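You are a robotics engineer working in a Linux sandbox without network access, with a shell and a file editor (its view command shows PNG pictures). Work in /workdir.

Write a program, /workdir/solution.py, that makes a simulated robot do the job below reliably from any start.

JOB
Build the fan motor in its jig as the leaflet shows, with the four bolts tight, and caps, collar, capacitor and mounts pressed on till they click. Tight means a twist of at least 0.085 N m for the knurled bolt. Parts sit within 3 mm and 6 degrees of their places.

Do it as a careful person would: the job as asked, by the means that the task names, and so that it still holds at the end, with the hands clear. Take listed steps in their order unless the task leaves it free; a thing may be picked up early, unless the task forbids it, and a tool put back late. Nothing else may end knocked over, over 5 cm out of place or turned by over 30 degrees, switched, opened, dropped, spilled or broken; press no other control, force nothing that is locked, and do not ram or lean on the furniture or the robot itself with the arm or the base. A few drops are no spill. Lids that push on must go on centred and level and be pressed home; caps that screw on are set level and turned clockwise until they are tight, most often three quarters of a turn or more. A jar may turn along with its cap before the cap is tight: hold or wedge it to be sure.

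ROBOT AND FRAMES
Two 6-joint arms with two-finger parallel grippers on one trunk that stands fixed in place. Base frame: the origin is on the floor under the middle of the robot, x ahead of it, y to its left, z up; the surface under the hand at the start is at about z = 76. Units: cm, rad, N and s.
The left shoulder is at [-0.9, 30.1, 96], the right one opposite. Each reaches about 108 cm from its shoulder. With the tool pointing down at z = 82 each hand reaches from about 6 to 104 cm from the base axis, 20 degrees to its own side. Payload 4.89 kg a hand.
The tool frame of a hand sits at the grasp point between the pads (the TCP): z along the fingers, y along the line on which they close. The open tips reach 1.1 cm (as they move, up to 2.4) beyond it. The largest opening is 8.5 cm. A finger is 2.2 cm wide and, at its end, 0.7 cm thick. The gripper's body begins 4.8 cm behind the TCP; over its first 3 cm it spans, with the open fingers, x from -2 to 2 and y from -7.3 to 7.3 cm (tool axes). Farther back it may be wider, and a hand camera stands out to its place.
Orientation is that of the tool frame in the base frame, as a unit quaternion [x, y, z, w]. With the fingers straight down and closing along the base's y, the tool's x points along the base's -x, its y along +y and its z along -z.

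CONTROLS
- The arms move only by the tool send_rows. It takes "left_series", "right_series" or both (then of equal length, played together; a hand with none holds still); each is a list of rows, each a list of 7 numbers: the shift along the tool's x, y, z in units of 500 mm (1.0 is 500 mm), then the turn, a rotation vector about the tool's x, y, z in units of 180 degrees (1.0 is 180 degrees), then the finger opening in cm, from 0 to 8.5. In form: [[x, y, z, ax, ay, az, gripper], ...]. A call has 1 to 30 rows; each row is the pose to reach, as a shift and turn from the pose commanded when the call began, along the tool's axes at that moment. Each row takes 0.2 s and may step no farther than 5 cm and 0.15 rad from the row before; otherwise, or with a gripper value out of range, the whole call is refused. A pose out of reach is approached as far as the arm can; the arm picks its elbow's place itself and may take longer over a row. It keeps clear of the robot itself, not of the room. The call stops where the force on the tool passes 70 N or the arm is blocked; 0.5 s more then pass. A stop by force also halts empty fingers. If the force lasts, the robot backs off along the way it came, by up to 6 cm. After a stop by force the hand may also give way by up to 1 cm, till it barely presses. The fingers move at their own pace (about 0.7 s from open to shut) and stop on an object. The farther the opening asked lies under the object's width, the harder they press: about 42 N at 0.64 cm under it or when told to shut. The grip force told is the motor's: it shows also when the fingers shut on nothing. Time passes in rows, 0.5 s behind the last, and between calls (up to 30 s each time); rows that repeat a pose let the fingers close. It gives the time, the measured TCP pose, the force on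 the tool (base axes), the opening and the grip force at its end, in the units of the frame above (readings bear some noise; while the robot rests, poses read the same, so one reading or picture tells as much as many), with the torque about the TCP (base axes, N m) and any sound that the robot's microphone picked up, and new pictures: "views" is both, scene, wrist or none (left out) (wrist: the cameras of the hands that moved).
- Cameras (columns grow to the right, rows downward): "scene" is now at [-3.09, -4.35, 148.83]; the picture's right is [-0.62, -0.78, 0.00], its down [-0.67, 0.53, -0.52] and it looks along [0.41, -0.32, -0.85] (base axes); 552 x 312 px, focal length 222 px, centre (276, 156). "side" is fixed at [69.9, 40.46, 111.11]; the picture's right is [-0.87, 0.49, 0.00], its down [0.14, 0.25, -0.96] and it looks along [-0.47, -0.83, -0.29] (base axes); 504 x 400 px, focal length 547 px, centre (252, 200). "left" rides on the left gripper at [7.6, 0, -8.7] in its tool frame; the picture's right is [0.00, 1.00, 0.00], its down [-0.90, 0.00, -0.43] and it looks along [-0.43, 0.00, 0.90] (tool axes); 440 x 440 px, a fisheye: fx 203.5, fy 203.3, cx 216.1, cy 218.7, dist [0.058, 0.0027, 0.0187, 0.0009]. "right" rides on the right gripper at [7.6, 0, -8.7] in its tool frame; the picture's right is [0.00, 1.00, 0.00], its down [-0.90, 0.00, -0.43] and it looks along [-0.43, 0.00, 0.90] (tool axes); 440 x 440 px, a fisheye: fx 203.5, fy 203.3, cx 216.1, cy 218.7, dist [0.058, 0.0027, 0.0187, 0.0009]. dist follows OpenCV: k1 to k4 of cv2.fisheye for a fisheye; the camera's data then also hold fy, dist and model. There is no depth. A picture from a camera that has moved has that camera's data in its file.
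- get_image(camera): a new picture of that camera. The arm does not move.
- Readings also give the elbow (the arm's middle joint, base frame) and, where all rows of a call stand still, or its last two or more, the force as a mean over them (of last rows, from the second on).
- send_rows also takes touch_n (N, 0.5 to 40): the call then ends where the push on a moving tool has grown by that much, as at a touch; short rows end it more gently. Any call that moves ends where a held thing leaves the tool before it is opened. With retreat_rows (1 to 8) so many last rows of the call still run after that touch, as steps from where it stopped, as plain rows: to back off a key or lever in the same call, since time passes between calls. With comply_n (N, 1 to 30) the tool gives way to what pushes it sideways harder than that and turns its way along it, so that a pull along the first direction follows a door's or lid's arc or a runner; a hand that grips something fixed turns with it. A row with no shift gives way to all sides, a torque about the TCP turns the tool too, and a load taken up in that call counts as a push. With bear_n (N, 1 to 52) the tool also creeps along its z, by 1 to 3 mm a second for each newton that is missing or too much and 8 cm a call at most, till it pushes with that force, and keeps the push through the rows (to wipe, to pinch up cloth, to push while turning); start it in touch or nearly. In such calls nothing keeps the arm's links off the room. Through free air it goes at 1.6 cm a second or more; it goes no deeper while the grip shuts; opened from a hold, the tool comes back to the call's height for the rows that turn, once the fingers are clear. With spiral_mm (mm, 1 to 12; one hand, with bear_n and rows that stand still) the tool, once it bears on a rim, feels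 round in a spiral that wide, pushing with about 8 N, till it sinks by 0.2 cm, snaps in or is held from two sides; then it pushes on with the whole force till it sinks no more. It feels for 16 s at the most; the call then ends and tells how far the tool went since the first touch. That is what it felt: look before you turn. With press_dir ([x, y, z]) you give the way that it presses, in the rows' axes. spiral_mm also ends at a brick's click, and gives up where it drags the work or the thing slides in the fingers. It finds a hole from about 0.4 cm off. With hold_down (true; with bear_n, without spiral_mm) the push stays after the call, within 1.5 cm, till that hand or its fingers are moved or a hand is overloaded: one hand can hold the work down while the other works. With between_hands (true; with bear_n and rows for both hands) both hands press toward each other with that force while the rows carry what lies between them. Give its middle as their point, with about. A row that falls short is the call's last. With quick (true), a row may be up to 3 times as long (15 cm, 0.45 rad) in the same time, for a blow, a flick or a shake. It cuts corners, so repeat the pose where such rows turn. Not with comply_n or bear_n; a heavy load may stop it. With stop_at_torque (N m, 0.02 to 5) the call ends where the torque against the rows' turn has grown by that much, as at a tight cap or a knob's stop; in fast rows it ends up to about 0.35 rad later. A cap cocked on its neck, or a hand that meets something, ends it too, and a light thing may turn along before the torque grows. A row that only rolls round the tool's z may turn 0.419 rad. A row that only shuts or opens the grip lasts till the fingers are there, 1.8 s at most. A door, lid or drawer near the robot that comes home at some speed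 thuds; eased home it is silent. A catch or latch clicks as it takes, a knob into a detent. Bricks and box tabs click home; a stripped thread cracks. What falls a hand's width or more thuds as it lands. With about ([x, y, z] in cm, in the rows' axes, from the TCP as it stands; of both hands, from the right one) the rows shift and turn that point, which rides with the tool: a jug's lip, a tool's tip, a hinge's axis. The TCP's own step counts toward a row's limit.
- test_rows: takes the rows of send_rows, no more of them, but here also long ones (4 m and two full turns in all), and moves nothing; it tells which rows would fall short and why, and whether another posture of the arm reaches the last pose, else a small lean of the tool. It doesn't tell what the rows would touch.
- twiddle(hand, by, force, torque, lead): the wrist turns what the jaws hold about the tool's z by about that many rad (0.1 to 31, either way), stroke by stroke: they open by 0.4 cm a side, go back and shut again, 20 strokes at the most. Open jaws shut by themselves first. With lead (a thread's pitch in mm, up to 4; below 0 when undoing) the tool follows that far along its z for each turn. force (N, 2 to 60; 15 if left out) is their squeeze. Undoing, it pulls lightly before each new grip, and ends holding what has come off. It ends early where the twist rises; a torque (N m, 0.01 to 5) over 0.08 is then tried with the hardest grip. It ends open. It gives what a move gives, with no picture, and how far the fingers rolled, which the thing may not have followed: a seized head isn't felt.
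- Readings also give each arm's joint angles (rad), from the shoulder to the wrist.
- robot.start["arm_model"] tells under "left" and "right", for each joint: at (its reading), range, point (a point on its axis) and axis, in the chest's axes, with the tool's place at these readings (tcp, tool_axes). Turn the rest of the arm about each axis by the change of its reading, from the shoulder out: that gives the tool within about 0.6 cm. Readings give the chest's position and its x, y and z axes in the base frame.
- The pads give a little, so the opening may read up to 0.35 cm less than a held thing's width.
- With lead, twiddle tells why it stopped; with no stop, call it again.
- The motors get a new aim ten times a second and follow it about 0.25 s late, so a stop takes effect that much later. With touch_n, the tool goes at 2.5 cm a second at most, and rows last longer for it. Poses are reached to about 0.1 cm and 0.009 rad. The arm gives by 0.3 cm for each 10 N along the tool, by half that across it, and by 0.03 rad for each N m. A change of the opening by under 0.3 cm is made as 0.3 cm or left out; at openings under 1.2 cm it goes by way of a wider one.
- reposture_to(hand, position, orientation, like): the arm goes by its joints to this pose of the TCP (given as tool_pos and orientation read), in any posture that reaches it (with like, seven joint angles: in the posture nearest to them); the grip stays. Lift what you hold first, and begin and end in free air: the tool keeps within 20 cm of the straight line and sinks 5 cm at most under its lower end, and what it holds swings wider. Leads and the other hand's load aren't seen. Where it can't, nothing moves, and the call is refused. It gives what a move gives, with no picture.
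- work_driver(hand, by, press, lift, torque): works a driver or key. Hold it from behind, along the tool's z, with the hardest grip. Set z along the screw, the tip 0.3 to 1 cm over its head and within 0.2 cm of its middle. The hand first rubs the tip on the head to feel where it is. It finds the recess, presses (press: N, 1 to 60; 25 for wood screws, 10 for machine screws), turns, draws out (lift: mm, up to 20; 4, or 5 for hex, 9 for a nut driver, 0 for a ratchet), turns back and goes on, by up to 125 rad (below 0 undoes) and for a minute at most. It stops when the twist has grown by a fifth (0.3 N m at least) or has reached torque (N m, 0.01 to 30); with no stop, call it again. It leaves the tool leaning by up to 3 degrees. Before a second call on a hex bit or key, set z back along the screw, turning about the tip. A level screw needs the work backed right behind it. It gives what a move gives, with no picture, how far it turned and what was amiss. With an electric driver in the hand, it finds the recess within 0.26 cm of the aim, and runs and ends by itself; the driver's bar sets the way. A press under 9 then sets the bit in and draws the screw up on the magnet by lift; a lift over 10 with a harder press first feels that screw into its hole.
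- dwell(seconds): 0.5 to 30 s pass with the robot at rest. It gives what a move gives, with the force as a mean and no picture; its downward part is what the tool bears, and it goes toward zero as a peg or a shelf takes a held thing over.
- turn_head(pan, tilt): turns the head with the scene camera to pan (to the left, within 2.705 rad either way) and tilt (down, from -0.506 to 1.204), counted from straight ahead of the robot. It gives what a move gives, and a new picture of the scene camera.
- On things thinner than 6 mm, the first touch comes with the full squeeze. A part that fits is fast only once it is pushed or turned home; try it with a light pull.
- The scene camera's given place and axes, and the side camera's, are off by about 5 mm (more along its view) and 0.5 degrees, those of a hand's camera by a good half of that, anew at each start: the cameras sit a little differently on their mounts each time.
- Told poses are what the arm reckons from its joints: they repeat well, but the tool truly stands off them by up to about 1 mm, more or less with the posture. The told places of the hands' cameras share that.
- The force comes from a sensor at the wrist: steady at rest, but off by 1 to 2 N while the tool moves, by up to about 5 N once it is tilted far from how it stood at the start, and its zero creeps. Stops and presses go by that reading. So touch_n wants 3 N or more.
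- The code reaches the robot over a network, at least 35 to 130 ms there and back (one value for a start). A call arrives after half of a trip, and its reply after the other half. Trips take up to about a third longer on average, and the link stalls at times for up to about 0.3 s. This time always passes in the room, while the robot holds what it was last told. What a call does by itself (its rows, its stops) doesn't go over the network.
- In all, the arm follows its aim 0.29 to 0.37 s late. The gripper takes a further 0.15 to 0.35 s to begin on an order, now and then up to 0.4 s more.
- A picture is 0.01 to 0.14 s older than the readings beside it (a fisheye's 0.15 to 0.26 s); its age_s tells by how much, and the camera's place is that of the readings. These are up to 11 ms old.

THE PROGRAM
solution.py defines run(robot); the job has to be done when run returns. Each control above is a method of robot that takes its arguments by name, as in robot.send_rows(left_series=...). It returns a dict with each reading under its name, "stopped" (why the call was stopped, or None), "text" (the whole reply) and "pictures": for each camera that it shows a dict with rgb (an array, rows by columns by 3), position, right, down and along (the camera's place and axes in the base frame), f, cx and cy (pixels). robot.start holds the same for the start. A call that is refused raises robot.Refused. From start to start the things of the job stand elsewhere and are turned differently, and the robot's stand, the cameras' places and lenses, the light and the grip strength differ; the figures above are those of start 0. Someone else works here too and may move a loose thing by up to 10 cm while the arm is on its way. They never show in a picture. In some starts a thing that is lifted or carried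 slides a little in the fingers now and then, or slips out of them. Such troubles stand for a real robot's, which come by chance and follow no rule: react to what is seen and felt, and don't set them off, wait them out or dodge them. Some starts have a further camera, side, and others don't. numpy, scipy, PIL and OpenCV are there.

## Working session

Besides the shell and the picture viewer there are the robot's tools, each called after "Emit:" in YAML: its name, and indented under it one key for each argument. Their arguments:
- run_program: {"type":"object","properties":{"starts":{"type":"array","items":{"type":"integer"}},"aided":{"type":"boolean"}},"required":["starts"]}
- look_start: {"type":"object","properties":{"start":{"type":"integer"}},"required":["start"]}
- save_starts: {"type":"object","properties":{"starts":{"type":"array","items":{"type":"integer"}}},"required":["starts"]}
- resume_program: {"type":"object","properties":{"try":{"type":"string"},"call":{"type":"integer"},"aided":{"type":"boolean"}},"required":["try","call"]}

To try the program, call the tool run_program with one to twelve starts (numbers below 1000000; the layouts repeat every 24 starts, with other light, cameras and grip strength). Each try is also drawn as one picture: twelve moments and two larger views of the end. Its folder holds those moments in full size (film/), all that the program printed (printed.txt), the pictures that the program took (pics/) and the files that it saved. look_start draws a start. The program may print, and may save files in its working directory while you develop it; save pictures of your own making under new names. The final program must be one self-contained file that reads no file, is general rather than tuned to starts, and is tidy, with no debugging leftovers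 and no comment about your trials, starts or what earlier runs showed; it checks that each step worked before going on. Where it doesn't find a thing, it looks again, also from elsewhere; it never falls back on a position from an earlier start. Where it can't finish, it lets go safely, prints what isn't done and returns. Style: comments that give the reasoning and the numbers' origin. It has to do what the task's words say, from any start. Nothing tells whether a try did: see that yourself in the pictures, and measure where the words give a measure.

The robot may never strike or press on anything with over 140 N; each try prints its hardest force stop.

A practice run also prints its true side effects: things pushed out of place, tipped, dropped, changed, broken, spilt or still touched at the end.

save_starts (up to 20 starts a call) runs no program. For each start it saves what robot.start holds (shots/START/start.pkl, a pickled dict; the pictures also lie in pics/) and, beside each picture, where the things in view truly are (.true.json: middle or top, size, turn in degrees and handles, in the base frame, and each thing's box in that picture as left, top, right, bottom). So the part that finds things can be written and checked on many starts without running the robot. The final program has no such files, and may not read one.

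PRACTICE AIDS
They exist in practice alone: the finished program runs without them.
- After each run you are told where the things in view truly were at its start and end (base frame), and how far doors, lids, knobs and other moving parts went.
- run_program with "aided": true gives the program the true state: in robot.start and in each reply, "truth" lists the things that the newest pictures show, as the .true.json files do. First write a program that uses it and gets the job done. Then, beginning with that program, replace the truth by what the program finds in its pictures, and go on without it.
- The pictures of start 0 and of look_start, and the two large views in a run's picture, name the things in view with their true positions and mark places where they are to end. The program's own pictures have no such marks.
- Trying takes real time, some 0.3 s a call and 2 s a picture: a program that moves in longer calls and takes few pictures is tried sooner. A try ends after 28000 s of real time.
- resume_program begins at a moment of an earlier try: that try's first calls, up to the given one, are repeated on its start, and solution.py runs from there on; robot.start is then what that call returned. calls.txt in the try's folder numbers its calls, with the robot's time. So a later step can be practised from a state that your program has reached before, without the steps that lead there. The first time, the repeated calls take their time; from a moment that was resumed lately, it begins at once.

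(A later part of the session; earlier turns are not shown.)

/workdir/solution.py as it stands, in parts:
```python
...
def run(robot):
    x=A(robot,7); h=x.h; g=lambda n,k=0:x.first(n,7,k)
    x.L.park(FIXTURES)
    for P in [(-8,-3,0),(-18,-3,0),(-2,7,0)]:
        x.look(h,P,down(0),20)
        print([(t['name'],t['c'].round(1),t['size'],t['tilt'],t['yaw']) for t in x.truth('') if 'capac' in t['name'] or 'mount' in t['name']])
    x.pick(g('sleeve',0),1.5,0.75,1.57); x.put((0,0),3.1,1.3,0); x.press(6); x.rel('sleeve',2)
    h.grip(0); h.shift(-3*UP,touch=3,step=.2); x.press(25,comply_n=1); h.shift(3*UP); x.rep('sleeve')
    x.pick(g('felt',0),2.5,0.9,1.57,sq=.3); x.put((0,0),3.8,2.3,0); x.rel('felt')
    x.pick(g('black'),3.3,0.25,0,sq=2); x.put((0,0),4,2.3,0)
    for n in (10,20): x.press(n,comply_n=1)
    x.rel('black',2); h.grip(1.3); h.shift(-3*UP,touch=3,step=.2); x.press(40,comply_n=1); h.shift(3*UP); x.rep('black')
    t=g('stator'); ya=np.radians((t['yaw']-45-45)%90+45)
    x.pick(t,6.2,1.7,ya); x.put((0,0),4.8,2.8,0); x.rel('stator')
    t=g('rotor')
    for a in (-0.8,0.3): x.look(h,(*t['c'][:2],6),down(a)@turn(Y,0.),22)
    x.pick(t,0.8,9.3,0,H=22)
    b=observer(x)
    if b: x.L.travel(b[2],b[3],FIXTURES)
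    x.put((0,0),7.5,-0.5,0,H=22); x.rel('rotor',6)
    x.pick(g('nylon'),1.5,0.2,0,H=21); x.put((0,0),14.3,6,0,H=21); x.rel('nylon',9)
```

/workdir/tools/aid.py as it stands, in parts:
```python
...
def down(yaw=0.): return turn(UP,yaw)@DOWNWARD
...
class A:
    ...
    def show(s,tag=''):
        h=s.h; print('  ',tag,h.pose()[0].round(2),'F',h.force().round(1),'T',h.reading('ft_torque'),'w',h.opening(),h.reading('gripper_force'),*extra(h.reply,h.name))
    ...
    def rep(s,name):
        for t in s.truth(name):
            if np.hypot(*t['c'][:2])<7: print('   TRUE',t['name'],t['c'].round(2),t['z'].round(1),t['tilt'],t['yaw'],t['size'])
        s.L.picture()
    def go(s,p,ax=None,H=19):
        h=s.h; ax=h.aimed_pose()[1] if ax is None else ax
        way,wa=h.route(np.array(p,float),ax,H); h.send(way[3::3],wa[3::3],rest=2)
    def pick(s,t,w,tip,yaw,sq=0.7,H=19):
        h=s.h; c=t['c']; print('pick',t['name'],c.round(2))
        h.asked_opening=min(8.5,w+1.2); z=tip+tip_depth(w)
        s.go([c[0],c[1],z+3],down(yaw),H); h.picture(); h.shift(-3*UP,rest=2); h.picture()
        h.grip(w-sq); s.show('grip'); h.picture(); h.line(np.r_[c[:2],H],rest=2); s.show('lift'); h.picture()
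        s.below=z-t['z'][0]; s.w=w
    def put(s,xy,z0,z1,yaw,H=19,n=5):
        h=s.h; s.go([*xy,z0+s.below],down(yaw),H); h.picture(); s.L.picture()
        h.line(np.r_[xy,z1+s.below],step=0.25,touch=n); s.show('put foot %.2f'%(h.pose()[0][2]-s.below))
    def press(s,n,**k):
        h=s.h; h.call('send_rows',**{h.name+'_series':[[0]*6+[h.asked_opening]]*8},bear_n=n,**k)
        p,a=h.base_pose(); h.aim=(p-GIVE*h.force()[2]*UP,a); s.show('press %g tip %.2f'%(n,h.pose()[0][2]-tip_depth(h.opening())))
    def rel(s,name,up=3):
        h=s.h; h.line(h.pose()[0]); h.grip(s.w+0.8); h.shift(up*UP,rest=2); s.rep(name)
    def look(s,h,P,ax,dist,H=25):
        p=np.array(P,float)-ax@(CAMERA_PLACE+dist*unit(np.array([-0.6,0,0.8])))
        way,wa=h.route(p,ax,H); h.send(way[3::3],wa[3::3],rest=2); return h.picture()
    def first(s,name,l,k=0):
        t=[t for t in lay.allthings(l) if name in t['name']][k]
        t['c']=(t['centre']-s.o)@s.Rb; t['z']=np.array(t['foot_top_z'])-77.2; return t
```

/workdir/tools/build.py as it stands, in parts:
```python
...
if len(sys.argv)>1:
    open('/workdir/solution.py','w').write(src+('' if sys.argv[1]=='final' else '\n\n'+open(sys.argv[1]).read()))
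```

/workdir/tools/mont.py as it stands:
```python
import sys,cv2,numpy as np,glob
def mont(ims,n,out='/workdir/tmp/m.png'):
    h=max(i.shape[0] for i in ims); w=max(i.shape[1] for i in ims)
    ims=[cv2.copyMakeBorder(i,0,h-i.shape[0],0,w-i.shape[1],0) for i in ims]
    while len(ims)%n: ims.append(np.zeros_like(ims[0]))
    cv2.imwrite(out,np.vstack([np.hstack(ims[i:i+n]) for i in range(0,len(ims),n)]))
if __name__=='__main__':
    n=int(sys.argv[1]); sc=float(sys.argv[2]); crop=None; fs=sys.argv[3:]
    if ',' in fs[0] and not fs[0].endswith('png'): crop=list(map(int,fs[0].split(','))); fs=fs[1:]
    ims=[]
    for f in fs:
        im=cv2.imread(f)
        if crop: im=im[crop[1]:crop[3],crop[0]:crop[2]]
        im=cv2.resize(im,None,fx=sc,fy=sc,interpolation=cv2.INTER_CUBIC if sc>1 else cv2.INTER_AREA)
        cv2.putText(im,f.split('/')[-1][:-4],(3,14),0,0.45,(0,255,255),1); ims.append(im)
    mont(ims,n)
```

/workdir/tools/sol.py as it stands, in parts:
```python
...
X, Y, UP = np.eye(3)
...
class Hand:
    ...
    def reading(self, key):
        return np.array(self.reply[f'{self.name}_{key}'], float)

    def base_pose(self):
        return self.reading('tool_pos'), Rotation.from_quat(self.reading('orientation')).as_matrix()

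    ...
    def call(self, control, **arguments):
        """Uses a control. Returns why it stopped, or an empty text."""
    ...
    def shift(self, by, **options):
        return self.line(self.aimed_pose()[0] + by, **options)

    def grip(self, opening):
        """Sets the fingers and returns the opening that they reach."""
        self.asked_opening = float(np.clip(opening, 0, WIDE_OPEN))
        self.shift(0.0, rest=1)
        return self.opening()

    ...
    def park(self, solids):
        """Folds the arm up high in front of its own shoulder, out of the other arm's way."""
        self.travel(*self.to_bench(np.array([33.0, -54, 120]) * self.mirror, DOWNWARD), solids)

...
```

Emit:
run_program:
  starts: [7]
  aided: true

```text
start 7: the program crashed; ended at 96 s after 74 calls; force stops 0; side effects: none; picture: runs/013_start7/film.png
truly, at the start (base frame, cm): sleeve bearing middle [53.4, 2.9, 77.9], turned 81.0 degrees; felt ring middle [54.1, -3.2, 78.3], turned -45.0 degrees; stator middle [60.1, 5.7, 78.9], turned -45.0 degrees; rotor middle [56.2, 14.1, 83.5], turned 32.0 degrees; nylon spacer middle [62.0, -18.1, 77.7], turned 26.0 degrees; fibre washer middle [56.6, -10.6, 78.1], turned -45.0 degrees; front bracket middle [84.3, -13.5, 78.7], turned -25.0 degrees; sleeve bearing middle [43.6, 0.7, 77.9], turned 130.0 degrees; felt ring middle [49.9, 1.1, 78.3], turned -45.0 degrees; black bearing cap middle [52.0, -8.0, 77.7], turned 55.0 degrees; knurled bolt middle [81.2, -29.8, 80.3], turned -45.0 degrees; knurled bolt middle [84.3, -26.7, 80.3], turned -45.0 degrees; knurled bolt middle [87.5, -23.5, 80.3], turned -45.0 degrees; knurled bolt middle [90.7, -20.3, 80.3], turned -45.0 degrees; brass bearing cap middle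 [67.4, -17.3, 77.7], turned -42.0 degrees; shaft collar middle [61.0, -10.1, 77.6], turned 120.0 degrees
truly, at the end (base frame, cm): sleeve bearing middle [69.0, -6.0, 79.9], turned -9.0 degrees; felt ring middle [69.0, -6.0, 80.1], turned -134.0 degrees; stator middle [60.1, 5.7, 78.9], turned -45.0 degrees; rotor middle [56.2, 14.1, 83.5], turned 32.0 degrees; nylon spacer middle [62.0, -18.1, 77.7], turned 26.0 degrees; fibre washer middle [56.6, -10.6, 78.1], turned -45.0 degrees; front bracket middle [84.3, -13.5, 78.7], turned -25.0 degrees; sleeve bearing middle [43.6, 0.7, 77.9], turned 130.0 degrees; felt ring middle [49.9, 1.1, 78.3], turned -45.0 degrees; black bearing cap middle [68.9, -6.0, 80.3], turned 55.0 degrees; knurled bolt middle [81.2, -29.8, 80.3], turned -45.0 degrees; knurled bolt middle [84.3, -26.7, 80.3], turned -45.0 degrees; knurled bolt middle [87.5, -23.5, 80.3], turned -45.0 degrees; knurled bolt middle [90.7, -20.3, 80.3], turned -45.0 degrees; brass bearing cap middle [67.4, -17.3, 77.7], turned -42.0 degrees; shaft collar middle [61.0, -10.1, 77.6], turned 120.0 degrees
 [1.5, 1.5, 1.4]
   press 25 tip 3.34 [-0.04  0.04  5.76] F [-2.2  1.3 19.4] T [-0.08  0.09  0.03] w 0.0 26.9
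   TRUE sleeve bearing [ 0.02 -0.02  2.7 ] [2.  3.4] 0 -9.0 [1.5, 1.5, 1.4]
pick felt ring [-8.54 12.49  1.1 ]
   grip [-8.57 12.56  3.09] F [ 0.2 -0.2  0.3] T [0.05 0.03 0.02] w 2.3 3.4
   lift [-8.53 12.54 18.95] F [-0.5 -0.1 -0.2] T [ 0.08 -0.03  0.  ] w 2.3 3.7
   put foot 2.49 [-0.01  0.    5.  ] F [-0.1 -0.1  0.6] T [0.   0.   0.01] w 2.3 2.7
   TRUE felt ring [ 0.02 -0.02  2.9 ] [2.6 3.2] 0 -134.0 [2.5, 2.5, 0.6]
pick black bearing cap [-13.41  10.59   0.5 ]
   grip [-13.41  10.66   2.65] F [-0.1 -0.2  0.6] T [0.03 0.   0.03] w 3.23 36.8
   lift [-13.41  10.58  19.02] F [-0.2  0.2 -0.1] T [-0.06 -0.03 -0.01] w 3.23 36.7
   put foot 2.78 [0.03 0.05 5.37] F [-0.1  0.4  1.3] T [-0.03 -0.02  0.01] w 3.23 36.7
   press 10 tip 3.01 [0.02 0.06 5.36] F [-0.6  0.4  9. ] T [-0.03 -0.01  0.03] w 3.23 36.7
   press 20 tip 2.93 [0.04 0.01 5.28] F [-1.6  1.1 18.2] T [ 0.02 -0.07  0.01] w 3.2 36.9
   TRUE black bearing cap [-0.05  0.05  3.3 ] [2.7 3.8] 0 55.0 [3.3, 3.3, 1.0]
   press 40 tip 3.48 [-0.17  0.17  5.93] F [-2.9  1.9 32.5] T [-0.02  0.2  -0.01] w 1.34 10.1 heard: snap
Traceback (most recent call last):
  File "solution.py", line 23, in run
    x.rel('black',2); h.grip(1.3); h.shift(-3*UP,touch=3,step=.2); x.press(40,comply_n=1); h.shift(3*UP); x.rep('black')
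                                                                                           ~~~~~~~^^^^^^
  File "/workdir/tools/sol.py", line 360, in shift
    return self.line(self.aimed_pose()[0] + by, **options)
           ~~~~~~~~~^^^^^^^^^^^^^^^^^^^^^^^^^^^^^^^^^^^^^^
  File "/workdir/tools/sol.py", line 355, in line
    return self.send(start + np.outer(shares, position - start),
           ~~~~~~~~~^^^^^^^^^^^^^^^^^^^^^^^^^^^^^^^^^^^^^^^^^^^^
  File "/workdir/tools/sol.py", line 339, in send
    raise Trouble(stop)
sol.Trouble: stopped in row 2 (right hand): the held thing left the tool; the commanded pose is now the measured one
```

```bash
cd /workdir && head -c 900 runs/013_start7/printed.txt; tail -5 runs/013_start7/calls.txt; python3 - <<'EOF'
s=open('/workdir/solution.py').read()
a=s.index("    x.L.park(FIXTURES)"); b=s.index("    t=g('stator')")
open('/workdir/solution.py','w').write(s[:a]+"    h.shift(3*UP)\n"+s[b:])
EOF
```

```text
[]
[]
[]
pick sleeve bearing [-4.72 17.3   0.7 ]
   grip [-4.69 17.29  3.21] F [0.2 0.1 0.3] T [-0.02 -0.04  0.01] w 1.47 22.2
   lift [-4.68 17.31 19.03] F [-0.1 -0.  -0.3] T [ 0.04  0.04 -0.01] w 1.47 22.7
   put foot 2.43 [-0.    0.01  5.63] F [ 0.4 -0.   0.8] T [-0.03  0.05  0.02] w 1.47 21.5
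   press 6 tip 3.18 [-0.    0.01  5.63] F [-1.   0.4  5.5] T [-0.03  0.04  0.02] w 1.47 21.3
   TRUE sleeve bearing [ 0.02 -0.02  3.1 ] [2.4 3.8] 0 -9.0 [1.5, 1.5, 1.4]
   press 25 tip 3.34 [-0.04  0.04  5.76] F [-2.2  1.3 19.4] T [-0.08  0.09  0.03] w 0.0 26.9
   TRUE sleeve bearing [ 0.02 -0.02  2.7 ] [2.  3.4] 0 -9.0 [1.5, 1.5, 1.4]
pick felt ring [-8.54 12.49  1.1 ]
   grip [-8.57 12.56  3.09] F [ 0.2 -0.2  0.3] T [0.05 0.03 0.02] w 2.3 3.4
   lift [-8.53 12.54 18.95] F [-0.5 -0.1 -0.2] T [ 0.08 -0.03  0.  ] w 2.3 3.7
   put foot 2.49 [-0.01  0.    5.  ] F [-0.1 -0.1  0.6] T [0.   0.   0.01]70 88.6 s get_image
71 90.3 s send_rows
72 92.0 s send_rows
73 95.0 s send_rows
74 96.1 s send_rows
```

Emit:
resume_program:
  try: "013_start7"
  call: 74
  aided: true

```text
start 7: the program ran to its end; ended at 178 s after 59 calls; force stops 0; side effects: none; picture: runs/014_start7/film.png
truly, at the start (base frame, cm): sleeve bearing middle [53.4, 2.9, 77.9], turned 81.0 degrees; felt ring middle [54.1, -3.2, 78.3], turned -45.0 degrees; stator middle [60.1, 5.7, 78.9], turned -45.0 degrees; rotor middle [56.2, 14.1, 83.5], turned 32.0 degrees; nylon spacer middle [62.0, -18.1, 77.7], turned 26.0 degrees; fibre washer middle [56.6, -10.6, 78.1], turned -45.0 degrees; front bracket middle [84.3, -13.5, 78.7], turned -25.0 degrees; sleeve bearing middle [43.6, 0.7, 77.9], turned 130.0 degrees; felt ring middle [49.9, 1.1, 78.3], turned -45.0 degrees; black bearing cap middle [52.0, -8.0, 77.7], turned 55.0 degrees; knurled bolt middle [81.2, -29.8, 80.3], turned -45.0 degrees; knurled bolt middle [84.3, -26.7, 80.3], turned -45.0 degrees; knurled bolt middle [87.5, -23.5, 80.3], turned -45.0 degrees; knurled bolt middle [90.7, -20.3, 80.3], turned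 -45.0 degrees; brass bearing cap middle [67.4, -17.3, 77.7], turned -42.0 degrees; shaft collar middle [61.0, -10.1, 77.6], turned 120.0 degrees
truly, at the end (base frame, cm): sleeve bearing middle [69.0, -6.0, 79.9], turned -9.0 degrees; felt ring middle [69.0, -6.0, 80.1], turned -134.0 degrees; stator middle [69.0, -6.0, 82.4], turned -135.0 degrees; rotor middle [69.0, -6.0, 83.9], turned 31.0 degrees; nylon spacer middle [69.0, -6.0, 84.2], turned 26.0 degrees; fibre washer middle [56.6, -10.6, 78.1], turned -45.0 degrees; front bracket middle [84.3, -13.5, 78.7], turned -25.0 degrees; sleeve bearing middle [43.6, 0.7, 77.9], turned 130.0 degrees; felt ring middle [49.9, 1.1, 78.3], turned -45.0 degrees; black bearing cap middle [69.0, -6.0, 80.3], turned 55.0 degrees; knurled bolt middle [81.2, -29.8, 80.3], turned -45.0 degrees; knurled bolt middle [84.3, -26.7, 80.3], turned -45.0 degrees; knurled bolt middle [87.5, -23.5, 80.3], turned -45.0 degrees; knurled bolt middle [90.7, -20.3, 80.3], turned -45.0 degrees; brass bearing cap middle [67.4, -17.3, 77.7], turned -42.0 degrees; shaft collar middle [61.0, -10.1, 77.6], turned 120.0 degrees
pick stator [ 2.   14.55  1.7 ]
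   grip [ 1.96 14.56  3.58] F [ 0.2 -0.1  0.4] T [0.08 0.04 0.02] w 6.21 25.5
   lift [ 1.95 14.55 18.99] F [-0.3 -0.  -5.2] T [-0.01 -0.03  0.01] w 6.21 25.5
   put foot 3.87 [ 0.04 -0.04  7.42] F [-0.1  0.4 -6. ] T [-0.02 -0.07  0.  ] w 6.21 25.9
   TRUE stator [ 0.02 -0.02  5.2 ] [3.5 6.9] 0 -135.0 [6.2, 6.2, 3.4]
pick rotor [ 5.18 23.24  6.3 ]
   grip [ 5.14 23.27 11.7 ] F [-0.3  0.1 -0. ] T [ 0.03 -0.04  0.01] w 0.77 36.8
   lift [ 5.21 23.21 22.02] F [-0.3 -0.  -2.1] T [ 0.01 -0.02  0.  ] w 0.77 37.0
observer (0.7, np.float64(0.0), array([ 9.04237420e+00, -1.10737146e-15,  9.97413328e+00]))
   put foot 0.38 [-1.000e-02  3.000e-02  1.213e+01] F [ 0.2 -0.8 -0.1] T [ 0.07 -0.02  0.01] w 0.77 36.6
   TRUE rotor [ 0.02 -0.02  6.7 ] [ 0.4 13.1] 0 31.0 [3.4, 3.4, 12.7]
pick nylon spacer [-13.49  -3.63   0.5 ]
   grip [-13.49  -3.62   2.71] F [-0.4 -0.4  0.1] T [ 0.09 -0.01  0.01] w 1.47 21.0
   lift [-13.49  -3.63  21.05] F [-0.5  0.2 -0.3] T [ 0.   -0.06 -0.01] w 1.47 21.3
   put foot 6.54 [ 0.01 -0.02  9.19] F [0.1 0.2 0.9] T [-0.03 -0.01  0.03] w 1.47 21.1
   TRUE nylon spacer [ 0.02 -0.02  7.  ] [6.5 7.5] 0 26.0 [1.5, 1.5, 1.0]
```

```bash
cd /workdir && ls runs/014_start7/pics/*.png | xargs -n1 basename | tr '\n' ' '; tail -1 runs/014_start7/calls.txt; python3 tools/mont.py 5 0.85 $(ls runs/014_start7/pics/*.png | grep -v 000_ | tail -20)
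```

```text
094_right.png 096_right.png 098_right.png 101_right.png 103_right.png 104_left.png 110_right.png 111_left.png 114_right.png 116_right.png 118_right.png 121_right.png 123_right.png 125_right.png 129_right.png 130_left.png 137_right.png 138_left.png 141_right.png 143_right.png 145_right.png 147_right.png 150_right.png 151_left.png 158_right.png 159_left.png 133 177.7 s get_image
```

View /workdir/tmp/m.png

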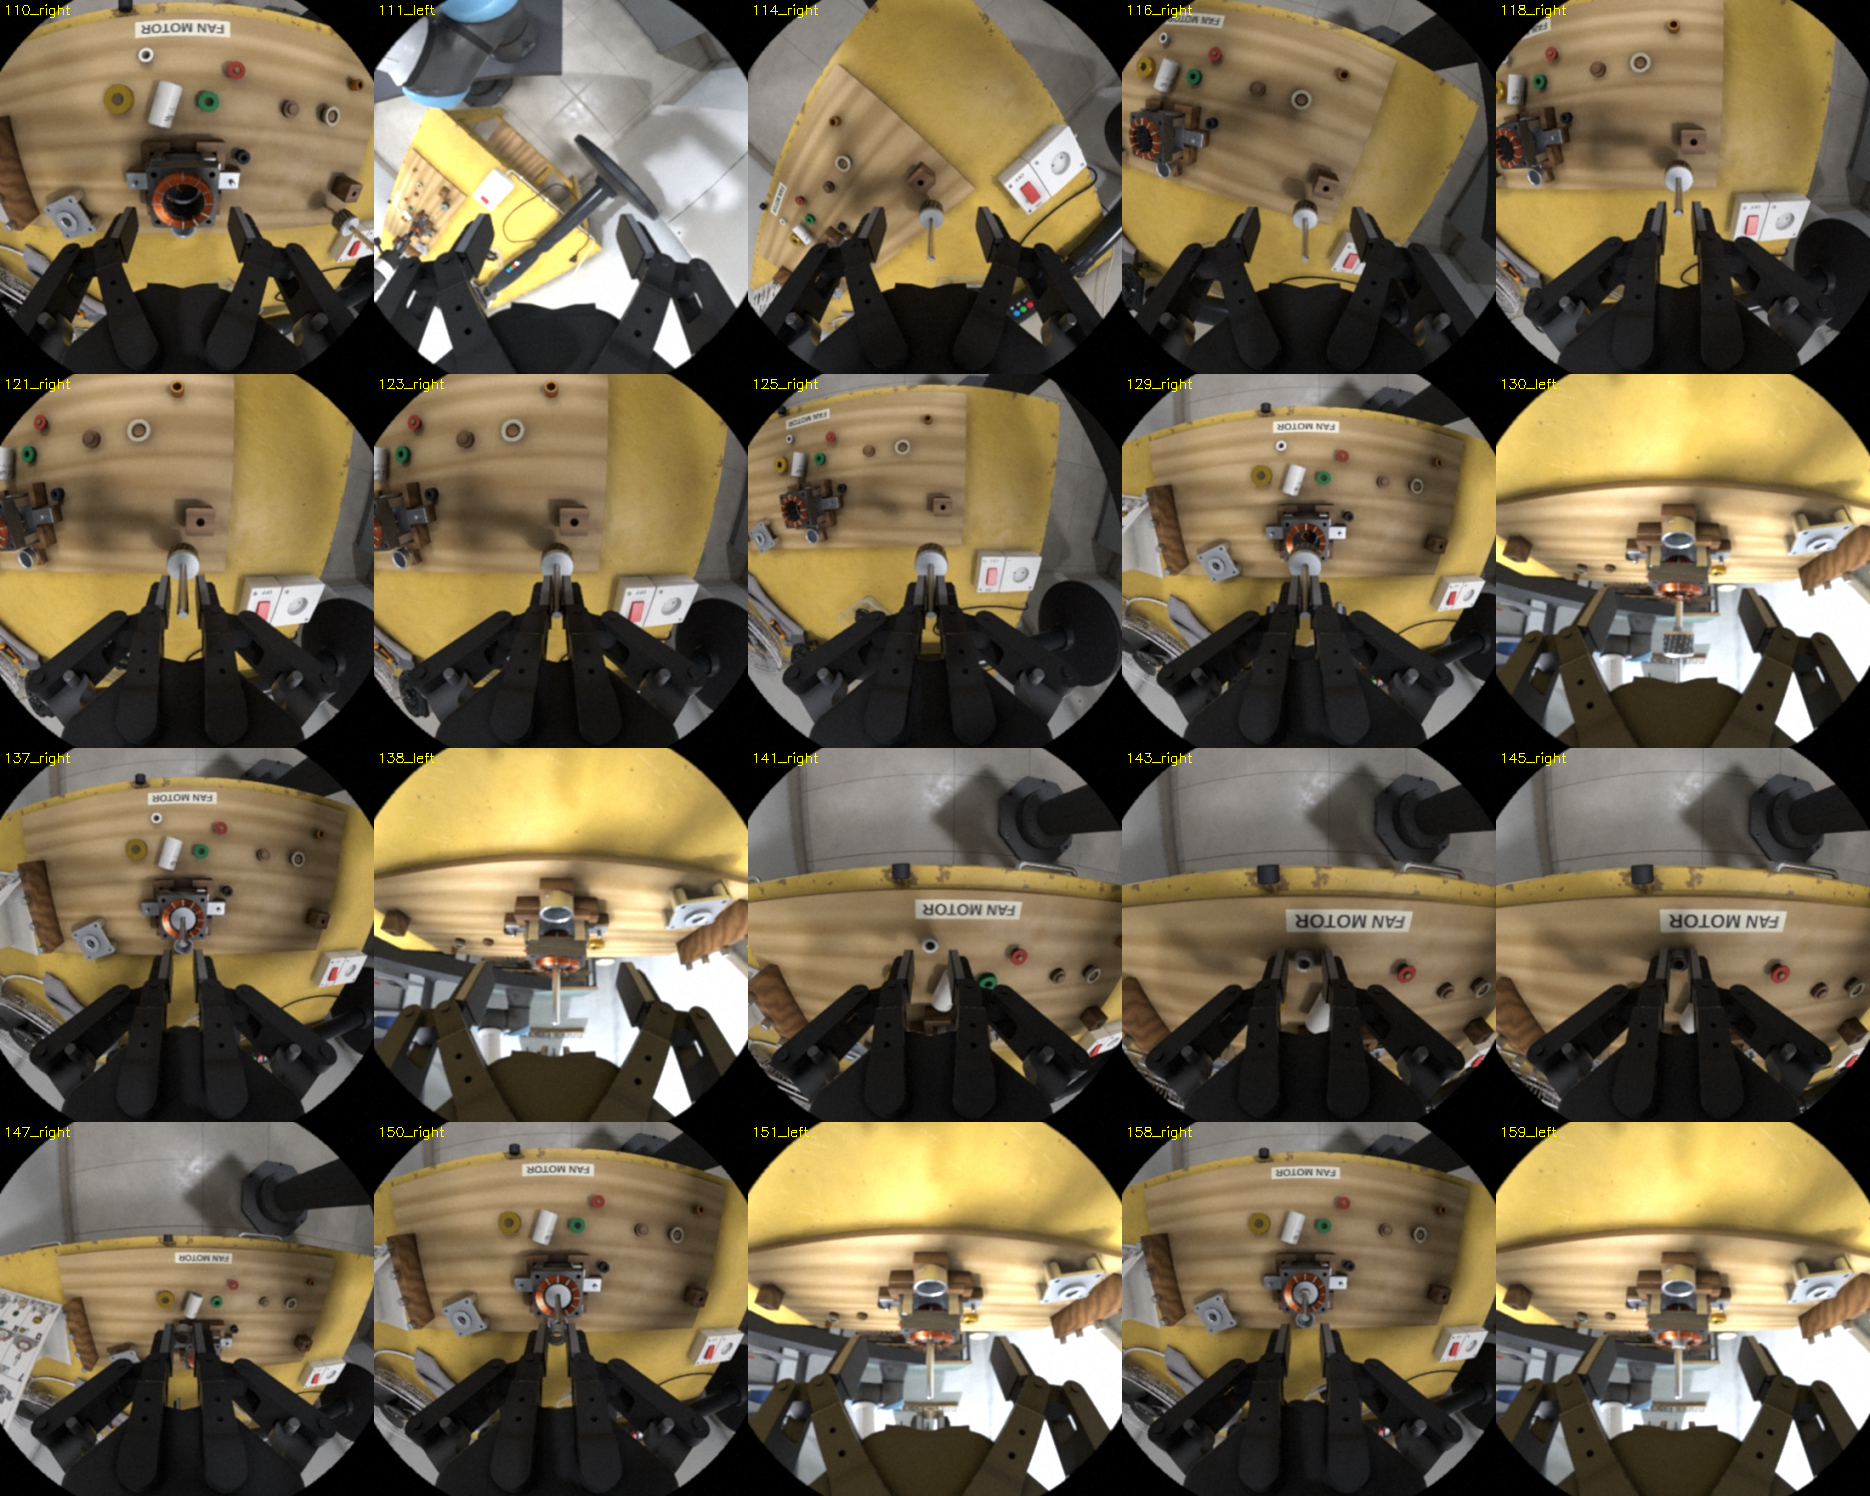

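```bash
cd /workdir && cat > solution.py <<'EOF'
import sys; sys.path.insert(0,'/workdir/tools')
from aid import *
def run(robot):
    x=A(robot,7); h=x.h; g=lambda n,k=0:x.first(n,7,k)
    x.L.shift(np.array([7,0,4.]),rest=2)
    x.pick(g('fibre'),1.9,0.6,0,sq=.4,H=21); x.put((0,0),14.3,7,0,H=21); x.rel('fibre',9)
    t=g('front'); print(t['yaw']); ya=np.radians((t['yaw']-45+90)%180-90)
    x.pick(t,6.2,1.4,ya,H=21); x.put((0,0),12,5,-np.pi/2,H=21); x.rel('front',9)
    x.pick(g('sleeve',1),1.5,0.75,1.57,H=21); x.put((0,0),14.3,7,-np.pi/2,H=21); x.press(6); x.rel('sleeve',1.5)
    h.grip(1.0); x.show(); h.shift(-3*UP,touch=3,step=.2); x.show()
    for n in (10,20,30): x.press(n,comply_n=1); x.rep('sleeve')
    try: h.shift(1*UP)
    except Trouble as e: print(e)
    h.grip(2.5); h.shift(9*UP)
    x.look(h,(-1.5,-25.5,4),down(-np.pi/2),22,H=21)
    x.pick(g('bolt',0),1.4,4.9,-np.pi/2,H=24); x.put((-2.45,-2.45),9.5,3,-np.pi/4*3,H=24); x.rep('bolt')
EOF
```

```text
(no output)
```

Emit:
resume_program:
  try: "014_start7"
  call: 133
  aided: true

```text
start 7: the program ran to its end; ended at 286 s after 84 calls; force stops 0; side effects: om bolt0 is still touched; picture: runs/015_start7/film.png
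truly, at the start (base frame, cm): sleeve bearing middle [53.4, 2.9, 77.9], turned 81.0 degrees; felt ring middle [54.1, -3.2, 78.3], turned -45.0 degrees; stator middle [60.1, 5.7, 78.9], turned -45.0 degrees; rotor middle [56.2, 14.1, 83.5], turned 32.0 degrees; nylon spacer middle [62.0, -18.1, 77.7], turned 26.0 degrees; fibre washer middle [56.6, -10.6, 78.1], turned -45.0 degrees; front bracket middle [84.3, -13.5, 78.7], turned -25.0 degrees; sleeve bearing middle [43.6, 0.7, 77.9], turned 130.0 degrees; felt ring middle [49.9, 1.1, 78.3], turned -45.0 degrees; black bearing cap middle [52.0, -8.0, 77.7], turned 55.0 degrees; knurled bolt middle [81.2, -29.8, 80.3], turned -45.0 degrees; knurled bolt middle [84.3, -26.7, 80.3], turned -45.0 degrees; knurled bolt middle [87.5, -23.5, 80.3], turned -45.0 degrees; knurled bolt middle [90.7, -20.3, 80.3], turned -45.0 degrees; brass bearing cap middle [67.4, -17.3, 77.7], turned -42.0 degrees; shaft collar middle [61.0, -10.1, 77.6], turned 120.0 degrees
truly, at the end (base frame, cm): stator middle [69.0, -6.0, 82.4], turned -135.0 degrees; rotor middle [69.0, -6.0, 83.9], turned 31.0 degrees; fibre washer middle [68.9, -6.1, 84.8], turned -44.0 degrees; front bracket middle [69.0, -6.1, 84.4], turned -45.0 degrees; sleeve bearing middle [69.0, -6.0, 87.1], turned -49.0 degrees; felt ring middle [49.9, 1.1, 78.3], turned -45.0 degrees; black bearing cap middle [69.0, -6.0, 80.3], turned 55.0 degrees; knurled bolt middle [69.0, -9.5, 84.3], turned -92.0 degrees; knurled bolt middle [84.3, -26.7, 80.3], turned -45.0 degrees; knurled bolt middle [87.5, -23.5, 80.3], turned -45.0 degrees; knurled bolt middle [90.7, -20.3, 80.3], turned -45.0 degrees; brass bearing cap middle [67.4, -17.3, 77.7], turned -42.0 degrees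; shaft collar middle [61.0, -10.1, 77.6], turned 120.0 degrees; round capacitor middle [64.5, -13.1, 78.4], turned -63.0 degrees; rubber mount middle [59.1, -24.6, 76.8], turned 135.0 degrees; rubber mount middle [62.3, -2.9, 77.8], turned 47.0 degrees
pick fibre washer [-12.     5.49   0.9 ]
   grip [-11.88   5.52   3.1 ] F [-0.6  0.   0.2] T [ 0.03 -0.06  0.02] w 1.89 16.8
   lift [-12.03   5.52  21.02] F [-0.3  0.1 -0.2] T [-0.04  0.   -0.01] w 1.89 17.6
   put foot 7.56 [0.04 0.01 9.8 ] F [ 0.3 -0.1  0.3] T [ 0.   -0.02  0.02] w 1.89 17.5
   TRUE fibre washer [ 0.02 -0.02  7.6 ] [7.5 7.7] 0 -44.0 [1.9, 1.9, 0.2]
-25.0
pick front bracket [  5.54 -16.14   1.5 ]
   grip [  5.58 -16.1    3.24] F [-0.2 -0.  -0.2] T [0.01 0.   0.02] w 6.21 22.1
   lift [  5.54 -16.04  20.94] F [-0.7  0.1 -0.9] T [ 0.01 -0.07 -0.01] w 6.21 22.2
   put foot 5.71 [ 0.01 -0.04  8.96] F [0.5 0.4 0.2] T [-0.06  0.02  0.03] w 6.21 21.6
   TRUE front bracket [-0.05 -0.09  7.2 ] [5.7 8.8] 0 -45.0 [6.8, 6.2, 3.1]
pick sleeve bearing [-13.2   22.68   0.7 ]
   grip [-13.24  22.67   3.18] F [-0.  -0.2  0.2] T [0.02 0.02 0.02] w 1.47 24.2
   lift [-13.29  22.67  20.98] F [-0.5 -0.3 -0.1] T [ 0.06 -0.05  0.01] w 1.47 24.8
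   put foot 12.63 [ 0.08 -0.06 15.83] F [-0.4 -0.1 -0.4] T [ 0.04 -0.04  0.03] w 1.47 24.2
   press 6 tip 13.37 [ 0.06 -0.03 15.82] F [-0.5 -0.5  5.4] T [ 0.09 -0.02  0.  ] w 1.47 24.5
   TRUE sleeve bearing [ 0.02 -0.02 13.3 ] [12.6 14. ] 1 -49.0 [1.5, 1.5, 1.4]
    [ 0.05 -0.04 17.11] F [-0.2 -0.4 -0.9] T [0.04 0.03 0.  ] w 0.99 0.1
    [ 0.07 -0.06 16.43] F [-0.6 -0.4  0.7] T [0.07 0.   0.02] w 0.99 0.1
   press 10 tip 13.81 [ 0.07 -0.06 16.26] F [-0.4 -0.4  8.6] T [0.11 0.02 0.02] w 1.09 1.8
   TRUE sleeve bearing [ 0.02 -0.02 13.2 ] [12.5 13.9] 1 -49.0 [1.5, 1.5, 1.4]
   press 20 tip 12.95 [ 0.11 -0.02 15.4 ] F [-0.5 -0.3 14.8] T [ 0.06 -0.02  0.  ] w 1.09 1.4
   TRUE sleeve bearing [ 0.09 -0.09 12.3 ] [11.6 13. ] 0 -49.0 [1.5, 1.5, 1.4]
   press 30 tip 10.50 [ 0.1  -0.06 12.95] F [-0.5 -0.4 15.8] T [ 0.08 -0.02  0.02] w 1.09 0.4
   TRUE sleeve bearing [ 0.09 -0.09  9.9 ] [ 9.2 10.6] 0 -49.0 [1.5, 1.5, 1.4]
pick knurled bolt [ -8.18 -25.48   3.1 ]
   grip [ -8.3  -25.41   7.27] F [-0.5 -0.5 -0.4] T [0.14 0.   0.02] w 1.34 19.2
   lift [ -8.2  -25.54  23.97] F [-0.3 -0.  -0.5] T [0.02 0.01 0.  ] w 1.34 19.5
   put foot 3.92 [-2.44 -2.4  11.17] F [-0.6 -0.4  1.1] T [ 0.1  -0.01  0.02] w 1.34 19.8
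   TRUE knurled bolt [-2.45 -2.5   7.1 ] [ 4.  10.1] 0 -92.0 [1.4, 1.4, 6.1]
```

```bash
cd /workdir && tail -1 runs/015_start7/calls.txt; cat > solution.py <<'EOF'
import sys; sys.path.insert(0,'/workdir/tools')
from aid import *
def run(robot):
    x=A(robot,7); h=x.h; g=lambda n,k=0:x.first(n,7,k); x.w=1.4
    x.rel('bolt',8)
    h.asked_opening=1.5; x.go([0,0,14],down(-np.pi/2),19); h.grip(1.0); h.shift(-3*UP,touch=3,step=.2); x.show()
    for n in (25,30,40): x.press(n,comply_n=1); x.rep('sleeve')
    h.grip(2.4); h.shift(7*UP)
    x.go([-2.45,-2.45,9.2+2.45],down(-np.pi/4),19); x.show()
    for by in (1.5,3,6,12,12):
        h.call('twiddle',hand='right',by=by,lead=1.0,force=20,torque=0.1); h.aim=h.base_pose(); x.show('tw'); print(h.reply['time'],h.reading('joint angles')[-1]); x.rep('bolt')
    print(h.reply.keys())
EOF
```

```text
217 285.7 s get_image
```

Emit:
resume_program:
  try: "015_start7"
  call: 217
  aided: true

```text
start 7: the program ran to its end; ended at 330 s after 35 calls; force stops 1, the hardest at 98 N; side effects: none; picture: runs/016_start7/film.png
truly, at the start (base frame, cm): sleeve bearing middle [53.4, 2.9, 77.9], turned 81.0 degrees; felt ring middle [54.1, -3.2, 78.3], turned -45.0 degrees; stator middle [60.1, 5.7, 78.9], turned -45.0 degrees; rotor middle [56.2, 14.1, 83.5], turned 32.0 degrees; nylon spacer middle [62.0, -18.1, 77.7], turned 26.0 degrees; fibre washer middle [56.6, -10.6, 78.1], turned -45.0 degrees; front bracket middle [84.3, -13.5, 78.7], turned -25.0 degrees; sleeve bearing middle [43.6, 0.7, 77.9], turned 130.0 degrees; felt ring middle [49.9, 1.1, 78.3], turned -45.0 degrees; black bearing cap middle [52.0, -8.0, 77.7], turned 55.0 degrees; knurled bolt middle [81.2, -29.8, 80.3], turned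 -45.0 degrees; knurled bolt middle [84.3, -26.7, 80.3], turned -45.0 degrees; knurled bolt middle [87.5, -23.5, 80.3], turned -45.0 degrees; knurled bolt middle [90.7, -20.3, 80.3], turned -45.0 degrees; brass bearing cap middle [67.4, -17.3, 77.7], turned -42.0 degrees; shaft collar middle [61.0, -10.1, 77.6], turned 120.0 degrees
truly, at the end (base frame, cm): stator middle [69.0, -6.0, 82.4], turned -135.0 degrees; rotor middle [69.0, -6.0, 83.9], turned 31.0 degrees; front bracket middle [69.0, -6.0, 84.4], turned -45.0 degrees; sleeve bearing middle [57.7, -1.5, 77.9], turned 27.0 degrees; felt ring middle [49.9, 1.1, 78.3], turned -45.0 degrees; black bearing cap middle [69.0, -6.0, 80.3], turned 55.0 degrees; knurled bolt middle [81.2, -29.8, 80.3], turned -45.0 degrees; knurled bolt middle [84.3, -26.7, 80.3], turned -45.0 degrees; knurled bolt middle [87.5, -23.5, 80.3], turned -45.0 degrees; knurled bolt middle [90.7, -20.3, 80.3], turned -45.0 degrees; brass bearing cap middle [67.4, -17.3, 77.7], turned -42.0 degrees; shaft collar middle [61.0, -10.1, 77.6], turned 120.0 degrees; round capacitor middle [64.5, -13.0, 78.4], turned -63.0 degrees; rubber mount middle [59.1, -24.6, 76.8], turned 135.0 degrees; rubber mount middle [62.3, -2.9, 77.8], turned 48.0 degrees; rear bracket middle [70.4, -4.6, 80.3], turned -45.0 degrees
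    [-0.07  0.   11.24] F [-0.2 -0.4  0.2] T [0.06 0.02 0.02] w 1.02 0.0 stops so far: 1, the hardest at 98 N
   press 25 tip 8.78 [-8.000e-02 -1.000e-02  1.123e+01] F [-2.   0.4 20.9] T [0.09 0.   0.  ] w 1.02 0.0 stops so far: 1, the hardest at 98 N
   press 30 tip 8.78 [-7.000e-02 -1.000e-02  1.123e+01] F [-0.4 -0.7 29.2] T [ 0.   -0.06  0.01] w 1.02 0.2 stops so far: 1, the hardest at 98 N
   press 40 tip 8.78 [-9.000e-02 -1.000e-02  1.123e+01] F [-1.1 -0.4 38.9] T [0.   0.   0.02] w 1.02 0.4 stops so far: 1, the hardest at 98 N
    [-2.52 -2.34 11.32] F [-0.4 -0.8  7.5] T [ 0.39 -0.01  0.01] w 2.43 0.0 stops so far: 1, the hardest at 98 N
   tw [-2.66 -2.38 11.28] F [-0.4 -0.6 -0.6] T [ 0.09 -0.01  0.01] w 0.0 27.2 stops so far: 1, the hardest at 98 N fingers rolled: 0.0 strokes: 0 stopped: the jaws are shut, and hold nothing
320.7 0.283
   tw [-2.66 -2.38 11.28] F [-0.4 -0.6 -0.6] T [ 0.11 -0.01  0.01] w 0.0 26.8 stops so far: 1, the hardest at 98 N fingers rolled: 0.0 strokes: 0 stopped: the jaws are shut, and hold nothing
323.0 0.283
   tw [-2.66 -2.38 11.28] F [-0.5 -0.6 -0.6] T [0.12 0.   0.  ] w 0.0 27.0 stops so far: 1, the hardest at 98 N fingers rolled: 0.0 strokes: 0 stopped: the jaws are shut, and hold nothing
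325.2 0.283
   tw [-2.66 -2.38 11.28] F [-0.5 -0.6 -0.6] T [0.09 0.02 0.  ] w 0.0 27.2 stops so far: 1, the hardest at 98 N fingers rolled: 0.0 strokes: 0 stopped: the jaws are shut, and hold nothing
327.5 0.283
   tw [-2.66 -2.38 11.28] F [-0.5 -0.6 -0.6] T [0.1  0.04 0.01] w 0.0 26.4 stops so far: 1, the hardest at 98 N fingers rolled: 0.0 strokes: 0 stopped: the jaws are shut, and hold nothing
329.8 0.283
dict_keys(['stopped', 'text', 'time', 'left_tool_pos', 'left_orientation', 'left_force', 'left_mean force', 'left_ft_torque', 'left_grip_width', 'left_gripper_force', 'left_joint angles', 'left_elbow', 'right_tool_pos', 'right_orientation', 'right_force', 'right_mean force', 'right_ft_torque', 'right_grip_width', 'right_gripper_force', 'right_joint angles', 'right_elbow', 'chest position', 'chest axes', 'stops so far', 'fingers rolled', 'strokes', 'truth', 'pictures'])
```

```bash
cd /workdir && diff runs/015_start7/calls.txt runs/016_start7/calls.txt | head -20; paste runs/015_start7/calls.txt runs/016_start7/calls.txt | sed -n '160,217p' | awk '{print $1,$2,$6,$4}' | tr '\n' ';'
```

```text
163,217c163,252
< 163 219.9 s send_rows
< 164 220.7 s send_rows
< 165 222.2 s send_rows
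< 166 224.0 s send_rows
< 167 224.1 s get_image
< 168 224.2 s get_image
< 169 230.8 s send_rows
< 170 231.7 s send_rows
< 171 231.7 s get_image
< 172 233.2 s send_rows
< 173 233.3 s get_image
< 174 234.7 s send_rows
< 175 234.8 s get_image
< 176 237.1 s send_rows
< 177 237.1 s get_image
< 178 243.4 s send_rows
< 179 243.5 s get_image
< 180 243.5 s get_image
< 181 246.1 s send_rows
160 213.7 213.7 send_rows;161 213.8 213.8 get_image;162 213.8 213.8 get_image;163 219.9 219.8 send_rows;164 220.7 220.6 send_rows;165 222.2 222.1 send_rows;166 224.0 223.9 send_rows;167 224.1 224.0 get_image;168 224.2 224.0 get_image;169 230.8 230.7 send_rows;170 231.7 231.6 send_rows;171 231.7 231.6 get_image;172 233.2 233.1 send_rows;173 233.3 233.2 get_image;174 234.7 234.6 send_rows;175 234.8 234.7 get_image;176 237.1 237.0 send_rows;177 237.1 237.0 get_image;178 243.4 240.9 send_rows;179 243.5 240.9 get_image;180 243.5 241.0 get_image;181 246.1 247.7 send_rows;182 248.3 249.9 send_rows;183 249.2 250.8 send_rows;184 250.6 252.2 send_rows;185 251.9 253.5 send_rows;186 251.9 253.6 get_image;187 252.0 253.6 get_image;188 253.5 255.1 send_rows;189 255.3 258.9 send_rows;190 257.5 261.2 send_rows;191 257.6 261.2 get_image;192 257.6 261.3 get_image;193 259.9 263.6 send_rows;194 259.9 263.6 get_image;195 260.0 263.7 get_image;196 262.3 266.0 send_rows;197 262.3 266.0 get_image;198 262.4 266.1 get_image;199 263.3 266.9 send_rows;200 264.7 268.9 send_rows;201 266.2 270.3 send_rows;202 268.8 273.0 send_rows;203 268.9 273.0 get_image;204 271.7 274.9 send_rows;205 271.8 275.0 get_image;206 273.3 276.4 send_rows;207 273.3 276.5 get_image;208 274.8 282.4 send_rows;209 274.9 282.4 get_image;210 277.1 283.9 send_rows;211 277.2 283.9 get_image;212 279.9 286.8 send_rows;213 279.9 286.9 get_image;214 280.0 286.9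 get_image;215 285.6 293.0 send_rows;216 285.7 293.1 get_image;217 285.7 293.1 get_image;
```

View /workdir/runs/016_start7/film.png

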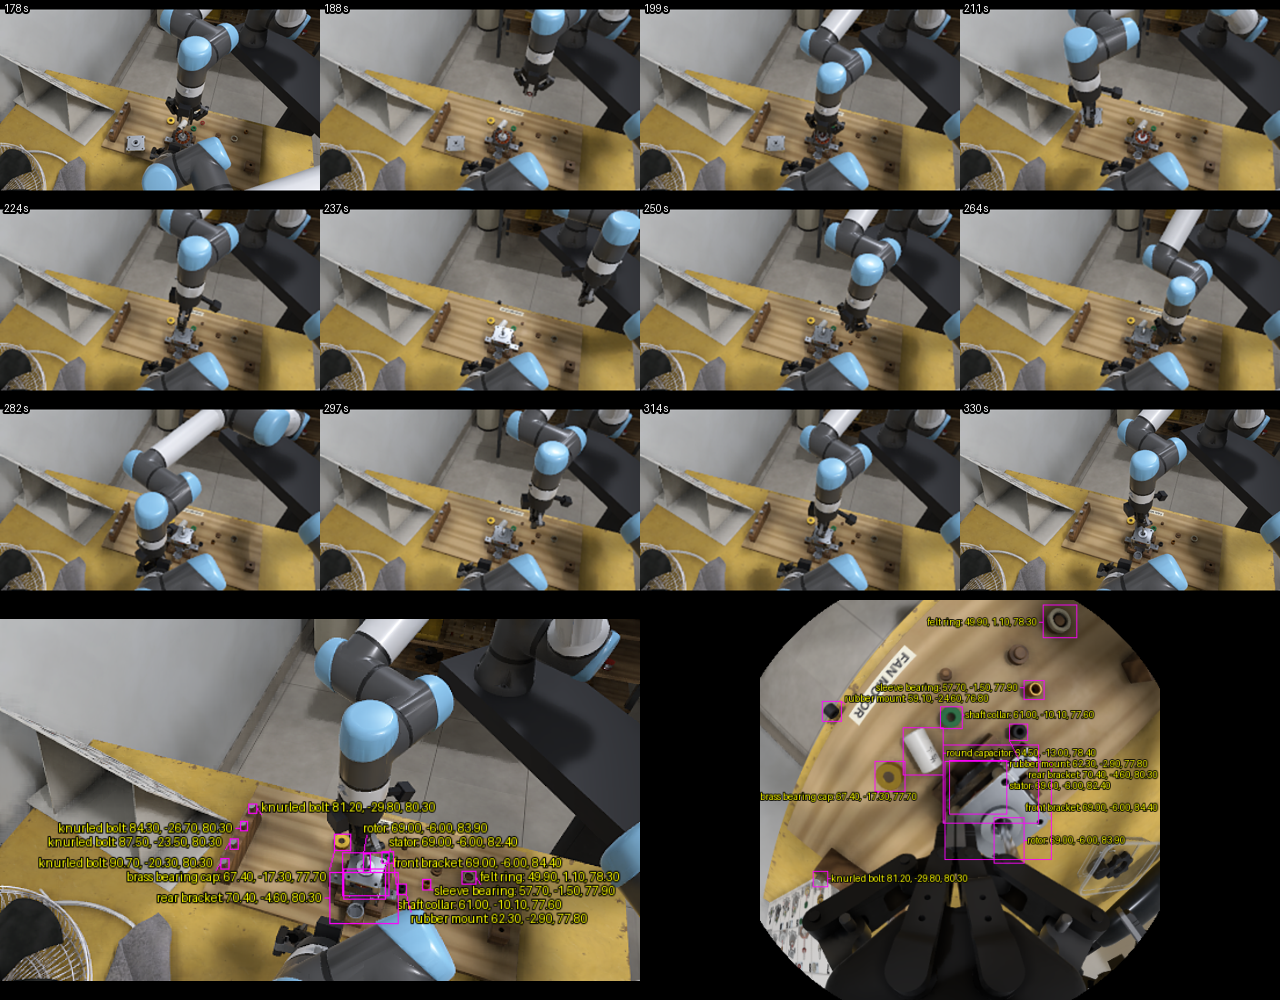

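```bash
cd /workdir && cat > solution.py <<'EOF'
import sys; sys.path.insert(0,'/workdir/tools')
from aid import *
def run(robot):
    x=A(robot,7); h=x.h; g=lambda n,k=0:x.first(n,7,k); x.w=1.4
    x.pick(g('sleeve',1),1.5,0.7,0,H=18,sq=1.5); x.put((0,0),14.3,7,-np.pi/2,H=18); x.press(6); x.rel('sleeve',1.5)
    h.grip(1.0); x.show(); h.shift(-3*UP,touch=3,step=.2); x.show()
    h.shift(-5*UP,touch=30,step=.2); x.show()
    for n in (25,30,40): x.press(n,comply_n=1); x.rep('sleeve')
    h.grip(2.5); h.shift(9*UP)
    x.pick(g('bolt',0),1.4,4.9,-np.pi/2,H=22,sq=1.4); x.put((-2.45,-2.45),9.5,3,-np.pi/4*3,H=22); x.rel('bolt',6)
    x.go([-2.45,-2.45,9.2+2.45],down(-np.pi/4*3),19); x.show()
    for by in (1.5,3,6,12,12):
        h.call('twiddle',hand='right',by=by,lead=1.0,force=20,torque=0.1); h.aim=h.base_pose(); x.show('tw'); print(h.reply['time'],h.reading('joint angles')[-1]); x.rep('bolt')
EOF
```

```text
(no output)
```

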